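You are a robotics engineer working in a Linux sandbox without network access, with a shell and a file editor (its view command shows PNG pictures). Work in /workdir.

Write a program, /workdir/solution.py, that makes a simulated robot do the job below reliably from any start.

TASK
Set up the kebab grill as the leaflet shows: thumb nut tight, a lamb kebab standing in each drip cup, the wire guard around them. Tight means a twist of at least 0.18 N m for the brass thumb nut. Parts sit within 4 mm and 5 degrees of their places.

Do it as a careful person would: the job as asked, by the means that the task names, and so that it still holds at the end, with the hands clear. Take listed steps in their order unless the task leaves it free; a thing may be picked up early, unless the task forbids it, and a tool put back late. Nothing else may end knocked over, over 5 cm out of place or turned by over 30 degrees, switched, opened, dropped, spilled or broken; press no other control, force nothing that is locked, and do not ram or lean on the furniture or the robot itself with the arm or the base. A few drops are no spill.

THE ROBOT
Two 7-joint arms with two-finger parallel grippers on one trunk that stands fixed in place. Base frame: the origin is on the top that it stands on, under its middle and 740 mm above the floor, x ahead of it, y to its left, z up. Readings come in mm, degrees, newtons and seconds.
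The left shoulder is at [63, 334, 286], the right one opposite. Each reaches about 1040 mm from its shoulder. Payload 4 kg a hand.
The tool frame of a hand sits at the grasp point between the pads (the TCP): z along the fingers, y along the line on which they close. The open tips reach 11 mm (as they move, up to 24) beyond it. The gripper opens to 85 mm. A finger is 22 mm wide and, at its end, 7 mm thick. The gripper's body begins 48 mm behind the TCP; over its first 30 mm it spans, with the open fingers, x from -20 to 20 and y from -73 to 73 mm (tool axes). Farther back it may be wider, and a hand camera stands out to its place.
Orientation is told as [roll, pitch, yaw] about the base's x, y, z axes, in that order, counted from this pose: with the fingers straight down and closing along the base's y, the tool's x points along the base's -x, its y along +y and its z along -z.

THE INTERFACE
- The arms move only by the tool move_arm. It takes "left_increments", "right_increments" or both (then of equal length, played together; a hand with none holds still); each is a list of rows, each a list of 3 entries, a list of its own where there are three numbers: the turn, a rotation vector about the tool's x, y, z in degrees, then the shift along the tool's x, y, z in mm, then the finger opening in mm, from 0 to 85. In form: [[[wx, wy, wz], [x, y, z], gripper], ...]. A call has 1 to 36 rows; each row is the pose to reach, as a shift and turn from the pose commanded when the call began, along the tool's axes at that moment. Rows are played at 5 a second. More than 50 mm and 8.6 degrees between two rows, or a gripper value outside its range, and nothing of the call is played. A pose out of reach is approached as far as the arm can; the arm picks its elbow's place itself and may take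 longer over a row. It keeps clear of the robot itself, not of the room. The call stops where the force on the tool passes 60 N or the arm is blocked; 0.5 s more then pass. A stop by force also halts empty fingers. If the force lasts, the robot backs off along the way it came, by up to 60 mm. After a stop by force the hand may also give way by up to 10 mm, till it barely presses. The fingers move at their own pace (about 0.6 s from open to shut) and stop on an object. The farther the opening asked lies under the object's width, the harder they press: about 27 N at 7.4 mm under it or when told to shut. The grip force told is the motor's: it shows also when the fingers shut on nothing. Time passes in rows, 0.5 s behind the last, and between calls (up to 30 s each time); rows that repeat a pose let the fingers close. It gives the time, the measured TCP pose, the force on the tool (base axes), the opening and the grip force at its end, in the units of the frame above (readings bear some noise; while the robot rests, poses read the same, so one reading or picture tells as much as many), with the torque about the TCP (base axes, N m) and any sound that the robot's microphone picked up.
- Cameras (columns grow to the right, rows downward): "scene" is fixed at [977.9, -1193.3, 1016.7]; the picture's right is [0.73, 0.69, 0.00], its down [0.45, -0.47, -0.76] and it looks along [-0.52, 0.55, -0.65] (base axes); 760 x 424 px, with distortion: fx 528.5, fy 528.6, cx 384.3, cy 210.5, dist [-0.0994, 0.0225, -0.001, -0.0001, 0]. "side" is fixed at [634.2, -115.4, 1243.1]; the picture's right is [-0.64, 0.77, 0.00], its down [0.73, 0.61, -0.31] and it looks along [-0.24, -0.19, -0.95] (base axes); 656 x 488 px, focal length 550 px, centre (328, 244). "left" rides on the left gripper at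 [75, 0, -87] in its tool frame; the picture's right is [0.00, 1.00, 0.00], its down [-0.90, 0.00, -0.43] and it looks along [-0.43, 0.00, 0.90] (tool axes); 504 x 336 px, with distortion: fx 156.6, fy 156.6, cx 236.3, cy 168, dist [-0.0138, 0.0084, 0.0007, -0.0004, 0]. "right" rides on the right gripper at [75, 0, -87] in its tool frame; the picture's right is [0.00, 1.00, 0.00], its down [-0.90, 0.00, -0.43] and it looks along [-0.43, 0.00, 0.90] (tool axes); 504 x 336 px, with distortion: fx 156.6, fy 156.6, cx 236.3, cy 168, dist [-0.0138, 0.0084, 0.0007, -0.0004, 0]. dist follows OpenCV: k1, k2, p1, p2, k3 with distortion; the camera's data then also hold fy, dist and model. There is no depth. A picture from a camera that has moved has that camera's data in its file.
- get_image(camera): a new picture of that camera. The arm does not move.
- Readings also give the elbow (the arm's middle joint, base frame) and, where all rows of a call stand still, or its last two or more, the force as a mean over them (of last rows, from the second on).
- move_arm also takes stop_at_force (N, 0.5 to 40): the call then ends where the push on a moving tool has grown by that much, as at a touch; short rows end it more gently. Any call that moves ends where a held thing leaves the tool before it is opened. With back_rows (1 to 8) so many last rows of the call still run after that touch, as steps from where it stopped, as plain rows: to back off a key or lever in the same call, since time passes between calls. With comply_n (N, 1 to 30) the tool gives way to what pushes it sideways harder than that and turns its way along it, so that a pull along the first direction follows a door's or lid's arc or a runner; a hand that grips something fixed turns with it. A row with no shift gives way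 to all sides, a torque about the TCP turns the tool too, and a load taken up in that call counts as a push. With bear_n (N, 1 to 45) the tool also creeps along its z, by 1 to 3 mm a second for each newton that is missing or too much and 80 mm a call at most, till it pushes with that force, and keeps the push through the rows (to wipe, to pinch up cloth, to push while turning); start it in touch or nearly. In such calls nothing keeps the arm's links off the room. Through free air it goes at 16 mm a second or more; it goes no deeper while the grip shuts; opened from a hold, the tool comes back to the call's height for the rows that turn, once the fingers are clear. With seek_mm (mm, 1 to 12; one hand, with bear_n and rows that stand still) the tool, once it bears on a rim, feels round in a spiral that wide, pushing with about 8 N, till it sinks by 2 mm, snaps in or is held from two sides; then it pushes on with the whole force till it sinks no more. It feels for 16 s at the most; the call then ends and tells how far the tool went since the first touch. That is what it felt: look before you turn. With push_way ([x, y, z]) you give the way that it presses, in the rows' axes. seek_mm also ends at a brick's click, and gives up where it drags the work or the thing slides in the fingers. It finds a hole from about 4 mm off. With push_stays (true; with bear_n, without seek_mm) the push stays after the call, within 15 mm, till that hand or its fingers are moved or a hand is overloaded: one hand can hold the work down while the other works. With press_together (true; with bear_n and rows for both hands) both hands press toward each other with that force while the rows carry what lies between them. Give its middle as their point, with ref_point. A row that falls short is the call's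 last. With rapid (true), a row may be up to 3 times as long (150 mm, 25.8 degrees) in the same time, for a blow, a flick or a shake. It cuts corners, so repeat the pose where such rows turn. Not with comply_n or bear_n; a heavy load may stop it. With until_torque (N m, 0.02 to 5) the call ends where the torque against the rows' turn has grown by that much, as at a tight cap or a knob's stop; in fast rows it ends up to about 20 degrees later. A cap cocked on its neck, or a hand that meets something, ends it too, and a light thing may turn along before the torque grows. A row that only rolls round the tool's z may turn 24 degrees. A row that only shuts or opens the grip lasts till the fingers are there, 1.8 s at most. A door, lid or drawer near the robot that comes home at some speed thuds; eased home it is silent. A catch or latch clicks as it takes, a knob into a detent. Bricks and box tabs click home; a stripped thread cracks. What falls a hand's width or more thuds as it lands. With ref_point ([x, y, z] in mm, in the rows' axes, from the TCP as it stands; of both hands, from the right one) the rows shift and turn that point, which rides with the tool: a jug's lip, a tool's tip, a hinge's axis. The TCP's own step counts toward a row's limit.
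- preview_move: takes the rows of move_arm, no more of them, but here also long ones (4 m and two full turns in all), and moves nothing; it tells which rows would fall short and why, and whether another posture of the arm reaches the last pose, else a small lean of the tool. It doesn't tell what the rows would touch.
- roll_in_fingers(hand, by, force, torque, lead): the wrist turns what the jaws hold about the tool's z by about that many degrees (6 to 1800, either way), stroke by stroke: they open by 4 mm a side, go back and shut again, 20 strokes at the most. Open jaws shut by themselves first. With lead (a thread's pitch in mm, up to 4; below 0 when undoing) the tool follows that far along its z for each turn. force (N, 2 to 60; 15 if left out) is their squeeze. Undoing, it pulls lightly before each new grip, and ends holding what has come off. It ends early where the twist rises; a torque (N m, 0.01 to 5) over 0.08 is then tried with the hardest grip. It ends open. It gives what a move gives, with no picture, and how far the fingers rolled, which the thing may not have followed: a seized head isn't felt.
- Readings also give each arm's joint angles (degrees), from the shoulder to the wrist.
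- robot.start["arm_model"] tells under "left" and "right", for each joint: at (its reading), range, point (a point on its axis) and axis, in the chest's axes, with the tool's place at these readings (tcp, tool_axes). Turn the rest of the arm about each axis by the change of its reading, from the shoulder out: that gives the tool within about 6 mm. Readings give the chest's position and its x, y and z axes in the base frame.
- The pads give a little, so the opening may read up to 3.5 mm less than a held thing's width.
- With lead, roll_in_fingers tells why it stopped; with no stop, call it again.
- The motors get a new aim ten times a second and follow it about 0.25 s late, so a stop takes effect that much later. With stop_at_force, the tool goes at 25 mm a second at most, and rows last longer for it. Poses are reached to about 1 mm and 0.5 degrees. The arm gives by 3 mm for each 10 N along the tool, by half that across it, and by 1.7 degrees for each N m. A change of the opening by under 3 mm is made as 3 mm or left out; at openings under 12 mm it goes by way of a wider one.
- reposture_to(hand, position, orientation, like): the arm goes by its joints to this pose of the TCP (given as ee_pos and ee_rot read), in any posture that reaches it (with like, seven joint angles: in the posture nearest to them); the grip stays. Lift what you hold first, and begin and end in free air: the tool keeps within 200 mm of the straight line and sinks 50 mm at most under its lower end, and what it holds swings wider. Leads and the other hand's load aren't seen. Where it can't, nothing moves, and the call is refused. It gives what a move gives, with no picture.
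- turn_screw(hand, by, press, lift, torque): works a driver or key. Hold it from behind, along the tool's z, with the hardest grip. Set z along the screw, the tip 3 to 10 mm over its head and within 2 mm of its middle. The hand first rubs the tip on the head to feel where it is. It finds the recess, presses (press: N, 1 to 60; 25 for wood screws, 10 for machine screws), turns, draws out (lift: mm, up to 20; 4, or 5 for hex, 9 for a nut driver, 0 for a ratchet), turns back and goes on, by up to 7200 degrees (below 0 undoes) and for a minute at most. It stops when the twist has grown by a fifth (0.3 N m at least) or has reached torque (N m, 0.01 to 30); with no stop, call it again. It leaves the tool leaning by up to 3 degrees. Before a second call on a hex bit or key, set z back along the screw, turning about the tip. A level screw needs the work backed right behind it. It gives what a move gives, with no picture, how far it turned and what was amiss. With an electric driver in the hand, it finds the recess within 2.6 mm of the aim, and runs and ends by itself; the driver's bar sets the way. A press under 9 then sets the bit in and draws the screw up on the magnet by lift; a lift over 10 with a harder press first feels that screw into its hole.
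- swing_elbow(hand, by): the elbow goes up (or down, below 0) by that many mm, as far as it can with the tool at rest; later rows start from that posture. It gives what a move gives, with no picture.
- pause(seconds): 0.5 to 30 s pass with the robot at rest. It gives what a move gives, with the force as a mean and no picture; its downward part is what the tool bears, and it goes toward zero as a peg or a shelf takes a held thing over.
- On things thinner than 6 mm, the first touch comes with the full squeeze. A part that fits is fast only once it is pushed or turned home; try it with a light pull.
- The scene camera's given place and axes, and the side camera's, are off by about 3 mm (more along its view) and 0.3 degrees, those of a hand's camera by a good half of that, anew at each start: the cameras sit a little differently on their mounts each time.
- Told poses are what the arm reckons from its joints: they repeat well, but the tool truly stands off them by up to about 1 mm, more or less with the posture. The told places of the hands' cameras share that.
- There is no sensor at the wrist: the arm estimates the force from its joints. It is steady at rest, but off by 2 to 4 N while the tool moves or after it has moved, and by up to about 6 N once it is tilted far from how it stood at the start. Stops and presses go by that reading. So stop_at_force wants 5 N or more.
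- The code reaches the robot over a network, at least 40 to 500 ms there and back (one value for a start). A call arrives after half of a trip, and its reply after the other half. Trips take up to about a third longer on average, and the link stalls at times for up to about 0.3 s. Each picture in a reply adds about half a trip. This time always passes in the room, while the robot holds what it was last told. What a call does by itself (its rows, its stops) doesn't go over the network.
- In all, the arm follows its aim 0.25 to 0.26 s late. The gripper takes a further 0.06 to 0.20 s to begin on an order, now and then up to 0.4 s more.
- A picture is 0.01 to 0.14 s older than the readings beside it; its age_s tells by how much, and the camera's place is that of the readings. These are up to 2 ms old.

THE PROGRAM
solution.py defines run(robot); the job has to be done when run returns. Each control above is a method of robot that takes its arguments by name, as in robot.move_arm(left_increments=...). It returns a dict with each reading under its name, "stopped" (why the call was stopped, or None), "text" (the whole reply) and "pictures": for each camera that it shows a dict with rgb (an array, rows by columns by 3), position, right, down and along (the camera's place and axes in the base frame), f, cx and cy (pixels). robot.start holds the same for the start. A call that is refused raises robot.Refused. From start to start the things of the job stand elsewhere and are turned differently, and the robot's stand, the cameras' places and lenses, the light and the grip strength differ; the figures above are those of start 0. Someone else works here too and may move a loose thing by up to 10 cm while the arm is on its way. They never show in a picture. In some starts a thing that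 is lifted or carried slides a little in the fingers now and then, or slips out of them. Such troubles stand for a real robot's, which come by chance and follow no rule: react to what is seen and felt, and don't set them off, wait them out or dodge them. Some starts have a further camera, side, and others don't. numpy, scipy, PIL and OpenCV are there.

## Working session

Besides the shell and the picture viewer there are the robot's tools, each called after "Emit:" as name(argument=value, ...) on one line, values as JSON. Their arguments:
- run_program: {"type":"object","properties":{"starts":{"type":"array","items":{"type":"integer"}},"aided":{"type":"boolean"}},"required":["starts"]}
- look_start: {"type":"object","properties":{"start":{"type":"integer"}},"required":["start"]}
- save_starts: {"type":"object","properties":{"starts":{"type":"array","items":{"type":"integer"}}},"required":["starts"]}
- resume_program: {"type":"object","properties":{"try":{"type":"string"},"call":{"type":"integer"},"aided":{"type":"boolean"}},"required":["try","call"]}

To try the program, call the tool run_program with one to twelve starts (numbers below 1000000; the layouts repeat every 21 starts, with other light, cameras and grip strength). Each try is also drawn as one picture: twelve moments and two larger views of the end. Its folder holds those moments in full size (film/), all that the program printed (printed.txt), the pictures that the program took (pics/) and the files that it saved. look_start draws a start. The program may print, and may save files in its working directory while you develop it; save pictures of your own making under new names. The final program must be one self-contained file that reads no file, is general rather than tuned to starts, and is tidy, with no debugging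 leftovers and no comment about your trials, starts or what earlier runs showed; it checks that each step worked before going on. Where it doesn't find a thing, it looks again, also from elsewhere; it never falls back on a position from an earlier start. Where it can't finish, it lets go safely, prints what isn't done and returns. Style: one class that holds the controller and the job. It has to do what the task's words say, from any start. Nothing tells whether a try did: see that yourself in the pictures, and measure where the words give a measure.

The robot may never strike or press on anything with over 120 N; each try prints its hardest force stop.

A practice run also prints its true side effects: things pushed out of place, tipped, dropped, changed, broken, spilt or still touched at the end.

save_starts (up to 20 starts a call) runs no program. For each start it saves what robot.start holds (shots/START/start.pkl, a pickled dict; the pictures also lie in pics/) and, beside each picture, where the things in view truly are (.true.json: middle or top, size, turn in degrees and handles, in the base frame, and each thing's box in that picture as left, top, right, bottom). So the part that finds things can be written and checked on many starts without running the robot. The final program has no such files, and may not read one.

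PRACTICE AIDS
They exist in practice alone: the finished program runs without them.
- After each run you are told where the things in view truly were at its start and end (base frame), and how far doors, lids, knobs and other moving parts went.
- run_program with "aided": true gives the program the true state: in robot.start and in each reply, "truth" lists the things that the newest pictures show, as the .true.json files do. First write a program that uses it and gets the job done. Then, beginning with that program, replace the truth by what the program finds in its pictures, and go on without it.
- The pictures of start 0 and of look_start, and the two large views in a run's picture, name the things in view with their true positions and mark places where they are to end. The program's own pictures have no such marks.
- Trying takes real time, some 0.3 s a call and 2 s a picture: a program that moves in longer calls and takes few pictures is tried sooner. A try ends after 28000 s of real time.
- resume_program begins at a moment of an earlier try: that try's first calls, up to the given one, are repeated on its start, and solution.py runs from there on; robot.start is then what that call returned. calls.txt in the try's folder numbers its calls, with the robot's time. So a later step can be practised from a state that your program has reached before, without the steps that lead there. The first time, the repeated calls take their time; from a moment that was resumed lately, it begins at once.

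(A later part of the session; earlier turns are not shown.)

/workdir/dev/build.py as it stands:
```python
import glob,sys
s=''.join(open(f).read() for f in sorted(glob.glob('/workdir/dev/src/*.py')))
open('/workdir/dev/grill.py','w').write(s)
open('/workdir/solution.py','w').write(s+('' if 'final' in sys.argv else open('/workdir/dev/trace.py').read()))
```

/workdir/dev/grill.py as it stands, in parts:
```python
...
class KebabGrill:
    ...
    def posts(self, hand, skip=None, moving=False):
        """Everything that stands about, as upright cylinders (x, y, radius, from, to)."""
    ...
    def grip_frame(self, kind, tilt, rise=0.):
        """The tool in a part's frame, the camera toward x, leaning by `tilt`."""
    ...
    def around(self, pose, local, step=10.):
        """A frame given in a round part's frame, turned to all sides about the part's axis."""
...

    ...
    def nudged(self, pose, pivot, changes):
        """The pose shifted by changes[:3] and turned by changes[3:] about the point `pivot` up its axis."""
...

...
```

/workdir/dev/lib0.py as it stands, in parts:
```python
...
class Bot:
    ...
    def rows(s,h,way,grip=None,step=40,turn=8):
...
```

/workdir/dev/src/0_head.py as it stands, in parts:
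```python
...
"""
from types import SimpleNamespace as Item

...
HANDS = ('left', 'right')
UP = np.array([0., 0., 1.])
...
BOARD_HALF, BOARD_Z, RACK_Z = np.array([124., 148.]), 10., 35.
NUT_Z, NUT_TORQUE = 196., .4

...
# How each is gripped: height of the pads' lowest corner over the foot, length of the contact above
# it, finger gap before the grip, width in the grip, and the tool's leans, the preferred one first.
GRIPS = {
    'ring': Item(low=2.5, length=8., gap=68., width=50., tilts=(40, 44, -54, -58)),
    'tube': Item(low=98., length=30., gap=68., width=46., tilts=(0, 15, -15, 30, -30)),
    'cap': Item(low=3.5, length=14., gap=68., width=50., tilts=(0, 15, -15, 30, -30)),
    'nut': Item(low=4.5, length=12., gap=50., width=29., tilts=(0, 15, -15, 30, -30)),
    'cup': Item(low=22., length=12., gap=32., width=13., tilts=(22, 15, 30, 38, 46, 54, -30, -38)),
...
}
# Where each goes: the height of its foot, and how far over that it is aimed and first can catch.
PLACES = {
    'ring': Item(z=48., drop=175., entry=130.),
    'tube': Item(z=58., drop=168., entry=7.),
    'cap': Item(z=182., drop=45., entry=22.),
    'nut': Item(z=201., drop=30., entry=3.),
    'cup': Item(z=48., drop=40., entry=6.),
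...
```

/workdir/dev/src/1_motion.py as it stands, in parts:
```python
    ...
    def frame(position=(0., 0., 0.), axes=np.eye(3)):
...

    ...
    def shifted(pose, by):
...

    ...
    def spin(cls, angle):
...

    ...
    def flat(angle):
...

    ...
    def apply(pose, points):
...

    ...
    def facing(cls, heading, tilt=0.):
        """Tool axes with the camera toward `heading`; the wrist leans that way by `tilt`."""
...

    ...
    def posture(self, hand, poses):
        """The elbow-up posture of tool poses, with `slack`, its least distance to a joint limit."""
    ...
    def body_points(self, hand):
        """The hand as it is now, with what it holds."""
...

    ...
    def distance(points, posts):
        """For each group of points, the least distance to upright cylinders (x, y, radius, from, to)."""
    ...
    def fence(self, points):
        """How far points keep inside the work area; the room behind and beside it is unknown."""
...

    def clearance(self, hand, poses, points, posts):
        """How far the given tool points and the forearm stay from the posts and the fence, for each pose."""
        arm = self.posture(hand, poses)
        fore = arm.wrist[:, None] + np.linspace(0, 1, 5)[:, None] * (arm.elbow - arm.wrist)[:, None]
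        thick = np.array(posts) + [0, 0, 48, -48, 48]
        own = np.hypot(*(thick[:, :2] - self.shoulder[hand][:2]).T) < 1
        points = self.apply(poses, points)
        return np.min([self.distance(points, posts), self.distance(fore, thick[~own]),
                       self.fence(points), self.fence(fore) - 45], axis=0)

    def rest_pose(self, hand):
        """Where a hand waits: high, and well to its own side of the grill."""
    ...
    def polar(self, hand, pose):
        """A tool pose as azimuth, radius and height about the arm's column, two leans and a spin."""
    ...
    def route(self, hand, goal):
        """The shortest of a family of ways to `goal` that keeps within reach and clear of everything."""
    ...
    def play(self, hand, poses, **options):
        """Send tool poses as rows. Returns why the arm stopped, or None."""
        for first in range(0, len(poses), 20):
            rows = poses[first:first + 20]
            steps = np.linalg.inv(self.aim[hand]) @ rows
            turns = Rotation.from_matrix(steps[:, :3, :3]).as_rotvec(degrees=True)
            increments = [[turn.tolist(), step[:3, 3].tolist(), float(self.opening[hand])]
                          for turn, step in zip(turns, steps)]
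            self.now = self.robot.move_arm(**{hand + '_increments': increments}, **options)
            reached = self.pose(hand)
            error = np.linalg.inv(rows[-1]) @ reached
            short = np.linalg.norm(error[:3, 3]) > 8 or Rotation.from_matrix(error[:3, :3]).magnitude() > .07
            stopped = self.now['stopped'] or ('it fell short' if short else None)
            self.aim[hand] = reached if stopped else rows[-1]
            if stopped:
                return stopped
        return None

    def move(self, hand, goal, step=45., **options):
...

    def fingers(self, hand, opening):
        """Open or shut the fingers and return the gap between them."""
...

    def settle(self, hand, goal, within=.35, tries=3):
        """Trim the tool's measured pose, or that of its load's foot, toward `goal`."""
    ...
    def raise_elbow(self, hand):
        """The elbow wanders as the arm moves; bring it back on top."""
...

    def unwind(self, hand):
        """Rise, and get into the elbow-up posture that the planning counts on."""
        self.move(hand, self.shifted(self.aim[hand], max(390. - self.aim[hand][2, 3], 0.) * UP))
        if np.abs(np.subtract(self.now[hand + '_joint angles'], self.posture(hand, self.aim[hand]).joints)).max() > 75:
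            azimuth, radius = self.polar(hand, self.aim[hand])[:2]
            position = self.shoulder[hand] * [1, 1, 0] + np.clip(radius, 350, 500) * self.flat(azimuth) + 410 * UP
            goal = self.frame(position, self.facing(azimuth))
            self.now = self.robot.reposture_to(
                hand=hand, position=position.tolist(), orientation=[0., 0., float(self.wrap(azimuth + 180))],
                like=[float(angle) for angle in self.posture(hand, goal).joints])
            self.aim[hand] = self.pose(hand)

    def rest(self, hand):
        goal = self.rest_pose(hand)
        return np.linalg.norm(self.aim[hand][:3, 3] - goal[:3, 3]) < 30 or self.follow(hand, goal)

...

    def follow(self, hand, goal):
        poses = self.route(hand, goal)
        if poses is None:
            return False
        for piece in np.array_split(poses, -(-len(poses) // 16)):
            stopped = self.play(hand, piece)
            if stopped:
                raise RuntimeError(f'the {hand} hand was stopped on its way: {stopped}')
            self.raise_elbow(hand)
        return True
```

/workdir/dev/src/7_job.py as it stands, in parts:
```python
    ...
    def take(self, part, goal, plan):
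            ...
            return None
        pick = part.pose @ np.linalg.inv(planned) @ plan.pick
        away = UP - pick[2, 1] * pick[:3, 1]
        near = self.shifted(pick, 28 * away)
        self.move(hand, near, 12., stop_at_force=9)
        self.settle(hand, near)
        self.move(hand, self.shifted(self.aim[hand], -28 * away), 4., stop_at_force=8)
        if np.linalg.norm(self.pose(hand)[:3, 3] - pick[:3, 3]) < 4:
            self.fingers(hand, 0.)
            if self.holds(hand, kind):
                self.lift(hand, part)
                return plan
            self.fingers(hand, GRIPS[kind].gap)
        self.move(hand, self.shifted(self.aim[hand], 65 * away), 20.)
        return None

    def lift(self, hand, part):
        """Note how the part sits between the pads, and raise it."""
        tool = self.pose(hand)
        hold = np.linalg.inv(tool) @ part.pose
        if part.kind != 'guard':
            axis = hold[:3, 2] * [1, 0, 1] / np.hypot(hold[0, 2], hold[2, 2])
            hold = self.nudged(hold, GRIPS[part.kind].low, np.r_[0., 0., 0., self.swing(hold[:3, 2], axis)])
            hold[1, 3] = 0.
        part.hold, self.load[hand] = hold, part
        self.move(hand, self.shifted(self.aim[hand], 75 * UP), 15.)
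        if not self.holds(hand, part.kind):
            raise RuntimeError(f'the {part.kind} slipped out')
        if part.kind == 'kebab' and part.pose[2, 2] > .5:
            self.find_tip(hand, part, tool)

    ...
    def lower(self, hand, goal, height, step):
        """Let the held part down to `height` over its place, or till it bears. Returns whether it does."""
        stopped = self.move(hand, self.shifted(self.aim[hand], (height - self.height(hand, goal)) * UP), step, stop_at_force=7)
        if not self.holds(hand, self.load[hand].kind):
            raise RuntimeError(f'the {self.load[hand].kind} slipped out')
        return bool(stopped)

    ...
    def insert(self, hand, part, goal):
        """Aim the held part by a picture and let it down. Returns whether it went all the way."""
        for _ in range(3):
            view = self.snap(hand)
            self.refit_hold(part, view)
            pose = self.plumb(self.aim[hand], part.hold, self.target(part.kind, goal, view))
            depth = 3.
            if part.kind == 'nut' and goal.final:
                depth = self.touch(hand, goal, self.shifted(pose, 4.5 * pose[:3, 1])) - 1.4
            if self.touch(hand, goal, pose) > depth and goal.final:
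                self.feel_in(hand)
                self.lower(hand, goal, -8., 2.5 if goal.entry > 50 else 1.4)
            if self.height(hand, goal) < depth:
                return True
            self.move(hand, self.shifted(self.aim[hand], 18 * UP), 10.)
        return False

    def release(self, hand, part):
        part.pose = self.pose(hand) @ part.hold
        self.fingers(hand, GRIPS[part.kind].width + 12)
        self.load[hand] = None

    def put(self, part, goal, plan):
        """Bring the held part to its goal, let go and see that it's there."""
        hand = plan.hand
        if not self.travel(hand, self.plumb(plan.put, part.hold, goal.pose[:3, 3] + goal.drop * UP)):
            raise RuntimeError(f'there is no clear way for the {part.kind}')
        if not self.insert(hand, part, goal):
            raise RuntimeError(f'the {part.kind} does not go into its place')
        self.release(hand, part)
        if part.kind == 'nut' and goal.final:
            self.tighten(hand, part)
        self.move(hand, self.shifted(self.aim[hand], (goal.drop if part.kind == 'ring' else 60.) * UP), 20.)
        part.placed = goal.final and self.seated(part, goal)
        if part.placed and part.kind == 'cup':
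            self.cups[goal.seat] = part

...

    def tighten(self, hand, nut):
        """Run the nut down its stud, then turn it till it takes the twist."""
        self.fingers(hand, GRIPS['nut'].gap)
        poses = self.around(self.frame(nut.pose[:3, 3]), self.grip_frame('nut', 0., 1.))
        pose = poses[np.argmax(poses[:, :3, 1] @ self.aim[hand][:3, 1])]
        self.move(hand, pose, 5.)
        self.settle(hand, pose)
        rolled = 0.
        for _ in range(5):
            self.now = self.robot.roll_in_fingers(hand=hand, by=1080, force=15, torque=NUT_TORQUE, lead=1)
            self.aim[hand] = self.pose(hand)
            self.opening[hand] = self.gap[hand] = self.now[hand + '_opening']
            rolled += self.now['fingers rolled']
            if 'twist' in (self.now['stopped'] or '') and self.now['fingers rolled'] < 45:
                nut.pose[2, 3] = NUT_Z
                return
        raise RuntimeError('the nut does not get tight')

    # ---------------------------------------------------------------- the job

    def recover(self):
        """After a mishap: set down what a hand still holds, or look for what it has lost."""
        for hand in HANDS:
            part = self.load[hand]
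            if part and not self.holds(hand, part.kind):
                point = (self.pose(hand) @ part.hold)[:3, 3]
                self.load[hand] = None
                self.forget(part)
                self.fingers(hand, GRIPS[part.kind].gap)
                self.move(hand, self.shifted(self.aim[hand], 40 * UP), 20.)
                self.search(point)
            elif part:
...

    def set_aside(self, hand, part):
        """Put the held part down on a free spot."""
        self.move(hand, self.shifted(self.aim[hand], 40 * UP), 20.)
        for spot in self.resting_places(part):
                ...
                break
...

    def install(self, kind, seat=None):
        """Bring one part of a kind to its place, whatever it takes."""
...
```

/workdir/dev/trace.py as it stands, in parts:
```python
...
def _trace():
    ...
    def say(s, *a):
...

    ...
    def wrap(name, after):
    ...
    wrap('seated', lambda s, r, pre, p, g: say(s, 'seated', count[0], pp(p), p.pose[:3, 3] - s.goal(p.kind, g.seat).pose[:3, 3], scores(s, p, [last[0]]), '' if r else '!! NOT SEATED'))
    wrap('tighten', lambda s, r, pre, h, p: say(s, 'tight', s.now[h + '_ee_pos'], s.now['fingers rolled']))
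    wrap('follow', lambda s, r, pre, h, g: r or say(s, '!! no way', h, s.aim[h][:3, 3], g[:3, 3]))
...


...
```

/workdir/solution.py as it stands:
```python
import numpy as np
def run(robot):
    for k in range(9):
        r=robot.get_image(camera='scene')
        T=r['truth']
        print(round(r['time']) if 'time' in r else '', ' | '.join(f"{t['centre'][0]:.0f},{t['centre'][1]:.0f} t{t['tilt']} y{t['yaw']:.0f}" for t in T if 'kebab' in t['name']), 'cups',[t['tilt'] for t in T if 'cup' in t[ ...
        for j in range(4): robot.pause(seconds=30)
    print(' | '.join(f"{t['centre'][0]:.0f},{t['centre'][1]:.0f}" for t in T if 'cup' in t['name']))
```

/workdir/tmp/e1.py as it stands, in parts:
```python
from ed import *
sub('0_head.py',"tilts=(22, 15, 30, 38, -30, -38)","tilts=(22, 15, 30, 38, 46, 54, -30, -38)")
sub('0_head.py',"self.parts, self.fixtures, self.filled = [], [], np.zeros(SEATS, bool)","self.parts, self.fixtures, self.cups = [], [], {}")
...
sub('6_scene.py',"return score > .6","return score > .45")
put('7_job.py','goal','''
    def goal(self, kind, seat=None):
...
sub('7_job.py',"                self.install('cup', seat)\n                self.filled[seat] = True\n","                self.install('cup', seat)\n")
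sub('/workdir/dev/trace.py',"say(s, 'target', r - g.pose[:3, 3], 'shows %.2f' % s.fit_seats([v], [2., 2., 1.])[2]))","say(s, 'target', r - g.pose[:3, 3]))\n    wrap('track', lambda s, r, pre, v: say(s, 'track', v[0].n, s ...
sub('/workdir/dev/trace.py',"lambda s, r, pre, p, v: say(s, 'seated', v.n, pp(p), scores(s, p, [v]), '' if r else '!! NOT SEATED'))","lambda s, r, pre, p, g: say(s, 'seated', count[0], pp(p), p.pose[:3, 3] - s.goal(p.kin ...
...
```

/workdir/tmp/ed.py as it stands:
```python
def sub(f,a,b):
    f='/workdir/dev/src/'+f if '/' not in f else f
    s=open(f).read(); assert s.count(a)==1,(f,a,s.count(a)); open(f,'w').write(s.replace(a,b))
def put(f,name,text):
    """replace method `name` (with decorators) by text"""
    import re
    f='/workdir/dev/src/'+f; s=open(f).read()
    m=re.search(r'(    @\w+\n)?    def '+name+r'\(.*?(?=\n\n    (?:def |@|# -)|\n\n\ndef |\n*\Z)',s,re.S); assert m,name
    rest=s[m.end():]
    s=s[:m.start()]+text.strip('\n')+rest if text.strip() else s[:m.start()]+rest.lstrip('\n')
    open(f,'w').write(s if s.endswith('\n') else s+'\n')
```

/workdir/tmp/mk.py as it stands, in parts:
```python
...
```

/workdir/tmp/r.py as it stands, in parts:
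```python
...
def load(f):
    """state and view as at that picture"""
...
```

```bash
cd /workdir/tmp && cat > e2.py <<'E'
from ed import *
s=open('/workdir/dev/src/0_head.py').read()
import re
for k,v in dict(ring=43,tube=38,cap=0,nut=0,cup=0,kebab=7,guard=0).items():
    s,n=re.subn(r"('%s': Item\(low=.*?width=[\d.]+), "%k,r"\1, shut=%d., "%v,s); assert n==1
for k,v in dict(ring=3,tube=4,cap=3,nut=3,cup=3,kebab=6,guard=7.5).items():
    s,n=re.subn(r"('%s': Item\(z=.*?entry=[\d.]+)\)"%k,r"\1, slack=%s)"%(f'{v}.' if v==int(v) else v),s); assert n==1
s=s.replace("# it, finger gap before the grip, width in the grip, and the tool's leans, the preferred one first.","# it, finger gap before the grip, width in the grip, opening asked (what may break is pressed less),\n# and the tool's leans, the preferred one first.")
s=s.replace("# Where each goes: the height of its foot, and how far over that it is aimed and first can catch.","# Where each goes: the height of its foot, and how far over that it is aimed, first can catch, and\n# may seem to stand when it is home.")
s=s.replace("NUT_Z, NUT_TORQUE = 196., .4","NUT_Z, NUT_TORQUE = 196., .35")
open('/workdir/dev/src/0_head.py','w').write(s)
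sub('7_job.py',"self.fingers(hand, 0.)","self.fingers(hand, GRIPS[kind].shut)")
sub('7_job.py',"            depth = 3.\n","            depth = PLACES[part.kind].slack\n")
put('1_motion.py','clearance','''
    def clearance(self, hand, poses, points, posts):
        """How far the given tool points and the forearm stay from the posts and the fence, for each pose."""
        arm, (back, right, left) = self.posture(hand, poses), self.area
        fore = arm.wrist[:, None] + np.linspace(0, 1, 5)[:, None] * (arm.elbow - arm.wrist)[:, None]
        thick = np.array(posts) + [0, 0, 48, -48, 48]
        own = np.hypot(*(thick[:, :2] - self.shoulder[hand][:2]).T) < 1
        points, (x, y, _) = self.apply(poses, points), arm.elbow.T
        return np.min([self.distance(points, posts), self.distance(fore, thick[~own]), self.fence(points), self.fence(fore) - 45,
                       x - max(back - 240, -130), y - min(right - 80, -385), max(left + 80, 385) - y], axis=0)
''')
put('1_motion.py','unwind','''
    def unwind(self, hand):
        """Rise, and get into the elbow-up posture that the planning counts on."""
        height = 470. if self.load[hand] else 390.
        self.move(hand, self.shifted(self.aim[hand], max(height - self.aim[hand][2, 3], 0.) * UP))
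        if np.abs(np.subtract(self.now[hand + '_joint angles'], self.posture(hand, self.aim[hand]).joints)).max() > 75:
            azimuth, radius = self.polar(hand, self.aim[hand])[:2]
            position = self.shoulder[hand] * [1, 1, 0] + np.clip(radius, 350, 450) * self.flat(azimuth) + (height + 20) * UP
            goal = self.frame(position, self.facing(azimuth))
            self.now = self.robot.reposture_to(
                hand=hand, position=position.tolist(), orientation=[0., 0., float(self.wrap(azimuth + 180))],
                like=[float(angle) for angle in self.posture(hand, goal).joints])
            self.aim[hand] = self.pose(hand)
''')
put('1_motion.py','follow','''
    def follow(self, hand, goal):
        for _ in range(2):
            poses = self.route(hand, goal)
            if poses is None:
                return False
            for piece in np.array_split(poses, -(-len(poses) // 16)):
                if self.play(hand, piece):
                    break
                self.raise_elbow(hand)
            else:
                return True
            if self.now['stopped']:
                raise RuntimeError(f"the {hand} hand was stopped on its way ({self.now['stopped']})")
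            self.unwind(hand)
        return False

    def rise(self, hand, least):
        """Go straight up by `least`, and on till the hand and its load are clear of what stands about."""
        poses = self.shifted(self.aim[hand], np.arange(least, 260., 10.)[:, None] * UP)
        room = self.clearance(hand, poses, self.body_points(hand), self.posts(hand, moving=True))
        return self.move(hand, poses[np.argmax(room > min(room.max() - 1, 8.))], 18.)
''')
sub('1_motion.py','''        """Send tool poses as rows. Returns why the arm stopped, or None."""''','''        """Send tool poses as rows. Returns whether the arm was stopped or fell short."""''')
sub('1_motion.py','''            stopped = self.now['stopped'] or ('it fell short' if short else None)
            self.aim[hand] = reached if stopped else rows[-1]
            if stopped:
                return stopped
        return None
''','''            if self.now['stopped'] or short:
                self.aim[hand] = reached
                return True
            self.aim[hand] = rows[-1]
        return False
''')
sub('7_job.py',"        return bool(stopped)","        return stopped")
sub('7_job.py',"        self.move(hand, self.shifted(self.aim[hand], 75 * UP), 15.)\n","        self.rise(hand, 75.)\n")
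sub('7_job.py','''        """Put the held part down on a free spot."""
        self.move(hand, self.shifted(self.aim[hand], 40 * UP), 20.)''','''        """Put the held part down on a free spot."""
        self.rise(hand, 20.)''')
sub('7_job.py',"        self.move(hand, self.shifted(self.aim[hand], (goal.drop if part.kind == 'ring' else 60.) * UP), 20.)\n","        self.rise(hand, 50.)\n")
put('7_job.py','tighten','''
    def tighten(self, hand, nut):
        """Run the nut down its stud till it takes the twist twice in a row, and turn the wrist back."""
        self.fingers(hand, GRIPS['nut'].gap)
        poses = self.around(self.frame(nut.pose[:3, 3]), self.grip_frame('nut', 0., 1.))
        pose = poses[np.argmax(poses[:, :3, 1] @ self.aim[hand][:3, 1])]
        self.move(hand, pose, 5.)
        self.settle(hand, pose)
        wrist, stops = self.now[hand + '_joint angles'][6], ''
        while not stops.endswith('xx') and len(stops) < 6:
            self.now = self.robot.roll_in_fingers(hand=hand, by=1080, force=15, torque=NUT_TORQUE, lead=1)
            stops += 'x' if any(word in (self.now['stopped'] or '') for word in ('twist', 'too hard')) else '-'
        self.aim[hand] = self.pose(hand)
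        self.opening[hand] = self.gap[hand] = GRIPS['nut'].gap
        self.move(hand, self.shifted(self.aim[hand], 25 * UP), 12.)
        back = np.sign(self.shoulder[hand][1]) * (wrist - self.now[hand + '_joint angles'][6])
        self.play(hand, self.aim[hand] @ self.frame(axes=self.spin(np.linspace(0., back, int(abs(back) / 8) + 2)[1:])))
        nut.pose[2, 3] = NUT_Z
        if not stops.endswith('xx'):
            raise RuntimeError('the nut does not get tight')
''')
sub('7_job.py','''    def release(self, hand, part):''','''    def prop(self, hand, part, goal):
        """Lay a kebab against the wall of its socket, nearly upright; left to itself it would lean farther."""
        side = self.aim[hand][:3, 1] * [1, 1, 0]
        side *= np.sign(side @ (self.seats(self.grill, self.front)[goal.seat] - self.cups[goal.seat].pose[:3, 3]) + .01)
        pose = self.nudged(self.aim[hand] @ part.hold, 24., np.r_[SHIFT * side + 2 * UP, LEAN * np.cross(UP, side)])
        tool = pose @ np.linalg.inv(part.hold)
        self.play(hand, np.array([tool, tool, self.shifted(tool, -2 * UP)]))

    def release(self, hand, part):''')
sub('7_job.py',"        self.release(hand, part)\n        if part.kind == 'nut'","        if part.kind == 'kebab' and goal.final:\n            self.prop(hand, part, goal)\n        self.release(hand, part)\n        if part.kind == 'nut'")
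sub('0_head.py',"NUT_Z, NUT_TORQUE","SHIFT, LEAN = 2.5, 1.\nNUT_Z, NUT_TORQUE")
sub('7_job.py',"""        for hand in HANDS:
            self.rest(hand)


def run""","""        for hand in HANDS:
            with contextlib.suppress(RuntimeError, self.robot.Refused):
                self.rest(hand)


def run""")
sub('0_head.py',"from types import","import contextlib\nfrom types import")
sub('/workdir/dev/trace.py',"say(s, 'tight', s.now[h + '_ee_pos'], s.now['fingers rolled']))","say(s, 'tight', s.now[h + '_ee_pos'], s.now[h + '_joint angles']))")
E
python e2.py; cat > b.py <<'E'
def body(A):
    global SHIFT, LEAN
    seats = A.seats(A.grill, A.front)
    order = np.argsort(np.min([np.linalg.norm(seats - spot, axis=1) for spot in A.shoulder.values()], axis=0))
    for seat in order:
        A.install('kebab', seat)
        report(A)
    A.install('guard')
    report(A)
def report(A):
    T=A.robot.get_image(camera='scene')['truth']
    B=[t for t in T if 'base' in t['name']][0]
    seats=A.seats(np.array(B['centre'])*[1,1,0],B['yaw']-90); out={}
    for t in T:
        if 'kebab' in t['name'] and t['centre'][2]>140:
            c=np.array(t['centre']); d=np.hypot(*(c-seats)[:,:2].T); k=d.argmin()
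            cups=[np.array(u['centre']) for u in T if 'cup' in u['name'] and np.hypot(*(u['centre']-c)[:2])<15]
            out[k]=f"t{t['tilt']} s{d[k]:.1f} c{np.hypot(*(c-cups[0])[:2]) if cups else 0:.1f}"
    print(' | '.join(f'{k}: {out[k]}' for k in sorted(out)))
E
grep -n "seated\|choose kebab" ../runs/024_start4/log.txt | sed -n 10,13p; grep -E " 75[0-9]\." ../runs/024_start4/calls.txt
```

```text
107:[712|27] seated 65 cup[ 381.7 -234.9   48. ]/0 [ 1. -0.  0.] [79.] 
117:[758|28] seated 69 cup[ 410.8 -286.1   48. ]/0 [ 0.3 -0.5  0. ] [85.] 
118:[758|28] == choose kebab[457.9 -82.1  10. ]/0 seat 4 final right score 15.8 lean 15
128:[791|30] seated 74 kebab[ 285.1 -325.2   58. ]/3 [0. 0. 0.] [58.] 
360 752.3 s move_arm
361 753.7 s move_arm
362 755.0 s move_arm
363 758.5 s move_arm
364 758.6 s get_image
```

```bash
cd /workdir && python tmp/mk.py 024_start4 70 tmp/b.py
```

```text
(no output)
```

Emit:
resume_program(try="024_start4", call=364, aided=true)

```text
start 4: the program ran to its end; ended at 1048 s after 218 calls; force stops 0; side effects: none; picture: runs/030_start4/film.png
truly, at the start (base frame, mm): orange grill base middle [343.0, -292.0, 102.0], turned 94.0 degrees; ceramic ring middle [315.0, -479.0, 19.0], turned 90.0 degrees; glass tube middle [244.0, -732.0, 65.0], turned -50.0 degrees; tube cap middle [242.0, -498.0, 7.0], turned 178.0 degrees; drip cup middle [526.0, -753.0, 22.0], turned -82.0 degrees; lamb kebab middle [483.0, -129.0, 100.0], turned 90.0 degrees; drip cup middle [451.0, -764.0, 17.0], turned -137.0 degrees; lamb kebab middle [423.0, -132.0, 100.0], turned 140.0 degrees; drip cup middle [537.0, -564.0, 18.0], turned 19.0 degrees; lamb kebab middle [363.0, -129.0, 100.0], turned -170.0 degrees; drip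 cup middle [551.0, -452.0, 17.0], turned -176.0 degrees; lamb kebab middle [307.0, -133.0, 100.0], turned -120.0 degrees; drip cup middle [362.0, -729.0, 27.0], turned -120.0 degrees; lamb kebab middle [457.0, -81.0, 100.0], turned -70.0 degrees; drip cup middle [446.0, -649.0, 27.0], turned -11.0 degrees; lamb kebab middle [397.0, -77.0, 100.0], turned -20.0 degrees
truly, at the end (base frame, mm): orange grill base middle [343.0, -292.0, 102.0], turned 94.0 degrees; ceramic ring middle [344.0, -293.0, 56.0], turned 120.0 degrees; glass tube middle [345.0, -293.0, 123.0], turned -80.0 degrees; tube cap middle [344.0, -293.0, 189.0], turned -162.0 degrees; drip cup middle [411.0, -286.0, 65.0], turned 175.0 degrees; lamb kebab middle [379.0, -231.0, 148.0], turned 20.0 degrees; drip cup middle [334.0, -358.0, 65.0], turned 153.0 degrees; lamb kebab middle [326.0, -231.0, 148.0], turned -129.0 degrees; drip cup middle [390.0, -341.0, 65.0], turned -28.0 degrees; lamb kebab middle [409.0, -288.0, 148.0], turned -120.0 degrees; drip cup middle [382.0, -235.0, 65.0], turned 174.0 degrees; lamb kebab middle [329.0, -359.0, 148.0], turned -169.0 degrees; drip cup middle [279.0, -267.0, 65.0], turned 108.0 degrees; lamb kebab middle [284.0, -331.0, 148.0], turned 1.0 degrees; drip cup middle [323.0, -226.0, 65.0], turned -127.0 degrees; lamb kebab middle [276.0, -268.0, 148.0], turned -150.0 degrees
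4: t3 s5.4 c0.0
3: t1 s3.1 c2.2 | 4: t3 s5.4 c0.0
3: t1 s3.1 c2.2 | 4: t3 s5.4 c0.0 | 5: t3 s2.5 c4.0
2: t4 s4.9 c5.8 | 3: t2 s3.1 c2.2 | 4: t4 s5.3 c0.0 | 5: t3 s2.5 c4.0
2: t4 s4.9 c5.8 | 3: t2 s3.1 c2.2 | 4: t4 s5.3 c0.0 | 5: t3 s2.5 c4.0
1: t2 s4.3 c3.6 | 2: t4 s4.9 c5.8 | 3: t2 s3.1 c2.2 | 4: t4 s5.3 c0.0 | 5: t3 s2.5 c4.0
0: t2 s2.0 c2.8 | 1: t3 s4.8 c4.2 | 2: t4 s4.9 c5.8 | 3: t2 s4.0 c3.2 | 4: t4 s5.3 c0.0 | 5: t3 s2.5 c4.0
0: t2 s2.0 c2.8 | 1: t3 s5.6 c5.0 | 2: t4 s4.9 c5.8 | 3: t2 s4.0 c3.2 | 4: t4 s5.3 c0.0 | 5: t3 s3.5 c5.1
```

```bash
cd /workdir && grep -v "examine\|track\|target\|hold.*\[0. 0. 0.\] turned" runs/030_start4/log.txt | cut -c1-150
```

```text
[759|1] == choose kebab[457.9 -82.1  10. ]/0 seat 4 final right score 15.8 lean 15
[772|1] tip 3 [-5.   4.5 25. ] foot moved [-7.6  0.   1.8]
[772|1] take ok op 12.7 F [1.9, -1.7, 0.6] stop 
[789|2] lower height -0.0 op 12.7 F [1.2, -1.1, 2.6] stop stopped in row 6 (right hand 
[794|2] seated 5 kebab[ 284.8 -325.2   58. ]/3 [0. 0. 0.] [58.] 
[794|2] == choose kebab[398.8 -74.5  10. ]/0 seat 3 final right score 15.9 lean 15
[806|3] tip 8 [-3.  -4.5 25. ] foot moved [-5.9  0.   1.5]
[806|3] take ok op 13.3 F [1.4, -2.2, -2.5] stop 
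[824|3] lower height -0.1 op 13.3 F [1.3, 0.0, 2.7] stop stopped in row 6 (right hand) 
[830|4] seated 10 kebab[ 278.9 -266.1   58. ]/1 [0. 0. 0.] [57.] 
[830|4] == choose kebab[ 308.1 -133.3   10. ]/0 seat 5 final right score 15.9 lean 15
[844|4] tip 13 [-4.5  2.5 25. ] foot moved [-3.   0.   0.8]
[844|4] take ok op 13.3 F [1.2, -0.4, -1.5] stop 
[860|4] lower height 0.1 op 13.3 F [0.9, 1.3, 1.9] stop stopped in row 7 (right hand) 
[865|4] seated 15 kebab[ 335.  -359.1   58. ]/3 [0. 0. 0.] [52.] 
[865|5] == choose kebab[ 420.9 -131.1   10. ]/0 seat 2 final right score 16.1 lean 15
[878|5] tip 18 [ 3.   3.5 25. ] foot moved [ 2.6  0.  -0.7]
[878|5] take ok op 12.7 F [2.4, -0.3, -0.2] stop 
[894|5] lower height -0.4 op 12.7 F [0.3, -1.5, 1.5] stop stopped in row 6 (right hand 
[900|5] seated 20 kebab[ 321.2 -227.    58. ]/3 [0. 0. 0.] [41.] 
[900|5] == choose kebab[336.1 -74.4  10. ]/0 seat 6 final right score 16.1 lean 15
[914|6] tip 23 [-1. -4. 25.] foot moved [-3.3  0.   0.8]
[914|6] take ok op 13.3 F [0.1, -1.4, -0.9] stop 
[933|6] lower height 0.0 op 13.3 F [1.3, -0.1, 0.0] stop stopped in row 7 (right hand 
[938|7] seated 25 kebab[ 391.3 -341.    58. ]/1 [0. 0. 0.] [49.] 
[938|7] == choose kebab[ 480.3 -126.2   10. ]/0 seat 1 final right score 16.0 lean 15
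[953|7] tip 28 [ 2.  -7.5 25. ] foot moved [-8.4 -0.   2.1]
[953|7] take ok op 13.3 F [1.8, -1.0, -2.5] stop 
[966|7] lower height 0.4 op 13.3 F [0.1, 0.1, 4.1] stop stopped in row 6 (right hand) 
[971|7] seated 30 kebab[ 383.3 -233.7   58. ]/3 [0. 0. 0.] [28.] 
[971|7] == choose kebab[ 360.8 -126.6   10. ]/0 seat 0 final right score 16.0 lean 15
[985|8] tip 33 [-1.  -3.5 25. ] foot moved [-2.9 -0.   0.8]
[985|8] take ok op 13.3 F [2.5, -0.1, -1.8] stop 
[1001|8] lower height -0.3 op 13.3 F [1.5, -0.3, 1.8] stop stopped in row 7 (right hand 
[1006|8] seated 35 kebab[ 411.2 -285.2   58. ]/2 [0. 0. 0.] [29.] 
[1006|9] == choose guard[340.9 150.5   0.1]/1 seat None final right score 7.1 lean 0
[1023|9] take ok op 4.7 F [-0.1, -1.0, -2.8] stop 
[1026|10] hold 38 foot moved [ 2.2 -6.1 -1.7] turned [ 1.7  1.1 -0. ] 44
[1043|10] lower height 5.4 op 4.7 F [2.6, 0.6, -0.3] stop stopped in row 10 (right hand !! HIGH
[1047|11] seated 39 guard[ 342.2 -289.    40. ]/0 [-0.1  1.7  0. ] [45.] 
```

```bash
cd /workdir && sed -i 's/    global SHIFT, LEAN/    global SHIFT, LEAN\n    SHIFT, LEAN = 0.5, 7./; s/^    A.install(.guard.)/    return/' tmp/b.py && python tmp/mk.py 024_start4 70 tmp/b.py
```

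```text
(no output)
```

Emit:
resume_program(try="024_start4", call=364, aided=true)

```text
start 4: the program ran to its end; ended at 1010 s after 199 calls; force stops 0; side effects: none; picture: runs/031_start4/film.png
truly, at the start (base frame, mm): orange grill base middle [343.0, -292.0, 102.0], turned 94.0 degrees; ceramic ring middle [315.0, -479.0, 19.0], turned 90.0 degrees; glass tube middle [244.0, -732.0, 65.0], turned -50.0 degrees; tube cap middle [242.0, -498.0, 7.0], turned 178.0 degrees; drip cup middle [526.0, -753.0, 22.0], turned -82.0 degrees; lamb kebab middle [483.0, -129.0, 100.0], turned 90.0 degrees; drip cup middle [451.0, -764.0, 17.0], turned -137.0 degrees; lamb kebab middle [423.0, -132.0, 100.0], turned 140.0 degrees; drip cup middle [537.0, -564.0, 18.0], turned 19.0 degrees; lamb kebab middle [363.0, -129.0, 100.0], turned -170.0 degrees; drip cup middle [551.0, -452.0, 17.0], turned -176.0 degrees; lamb kebab middle [307.0, -133.0, 100.0], turned -120.0 degrees; drip cup middle [362.0, -729.0, 27.0], turned -120.0 degrees; lamb kebab middle [457.0, -81.0, 100.0], turned -70.0 degrees; drip cup middle [446.0, -649.0, 27.0], turned -11.0 degrees; lamb kebab middle [397.0, -77.0, 100.0], turned -20.0 degrees
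truly, at the end (base frame, mm): orange grill base middle [343.0, -292.0, 102.0], turned 94.0 degrees; ceramic ring middle [344.0, -293.0, 56.0], turned 120.0 degrees; glass tube middle [345.0, -293.0, 123.0], turned -80.0 degrees; tube cap middle [344.0, -293.0, 189.0], turned -162.0 degrees; drip cup middle [412.0, -286.0, 65.0], turned -178.0 degrees; lamb kebab middle [380.0, -232.0, 148.0], turned 29.0 degrees; drip cup middle [334.0, -359.0, 65.0], turned 154.0 degrees; lamb kebab middle [327.0, -228.0, 148.0], turned -129.0 degrees; drip cup middle [390.0, -343.0, 65.0], turned -27.0 degrees; lamb kebab middle [406.0, -286.0, 148.0], turned -120.0 degrees; drip cup middle [382.0, -236.0, 65.0], turned 179.0 degrees; lamb kebab middle [333.0, -364.0, 148.0], turned -170.0 degrees; drip cup middle [280.0, -266.0, 65.0], turned 113.0 degrees; lamb kebab middle [287.0, -330.0, 148.0], turned 1.0 degrees; drip cup middle [322.0, -227.0, 65.0], turned -127.0 degrees; lamb kebab middle [276.0, -270.0, 148.0], turned -139.0 degrees
4: t4 s5.3 c0.0
3: t4 s5.0 c5.7 | 4: t4 s5.3 c0.0
3: t4 s5.0 c5.7 | 4: t4 s5.3 c0.0 | 5: t4 s4.8 c5.1
2: t4 s3.9 c5.1 | 3: t4 s5.0 c5.7 | 4: t4 s5.3 c0.0 | 5: t4 s4.8 c5.1
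2: t4 s3.9 c5.1 | 3: t4 s5.0 c5.7 | 4: t4 s5.3 c0.0 | 5: t4 s4.8 c5.1
1: t4 s4.3 c4.5 | 2: t4 s3.9 c5.1 | 3: t4 s5.0 c5.7 | 4: t4 s5.3 c0.0 | 5: t4 s4.8 c5.1
0: t4 s5.0 c6.0 | 1: t4 s4.3 c4.5 | 2: t4 s3.9 c5.1 | 3: t4 s5.0 c5.7 | 4: t4 s5.3 c0.0 | 5: t4 s4.8 c5.1
```

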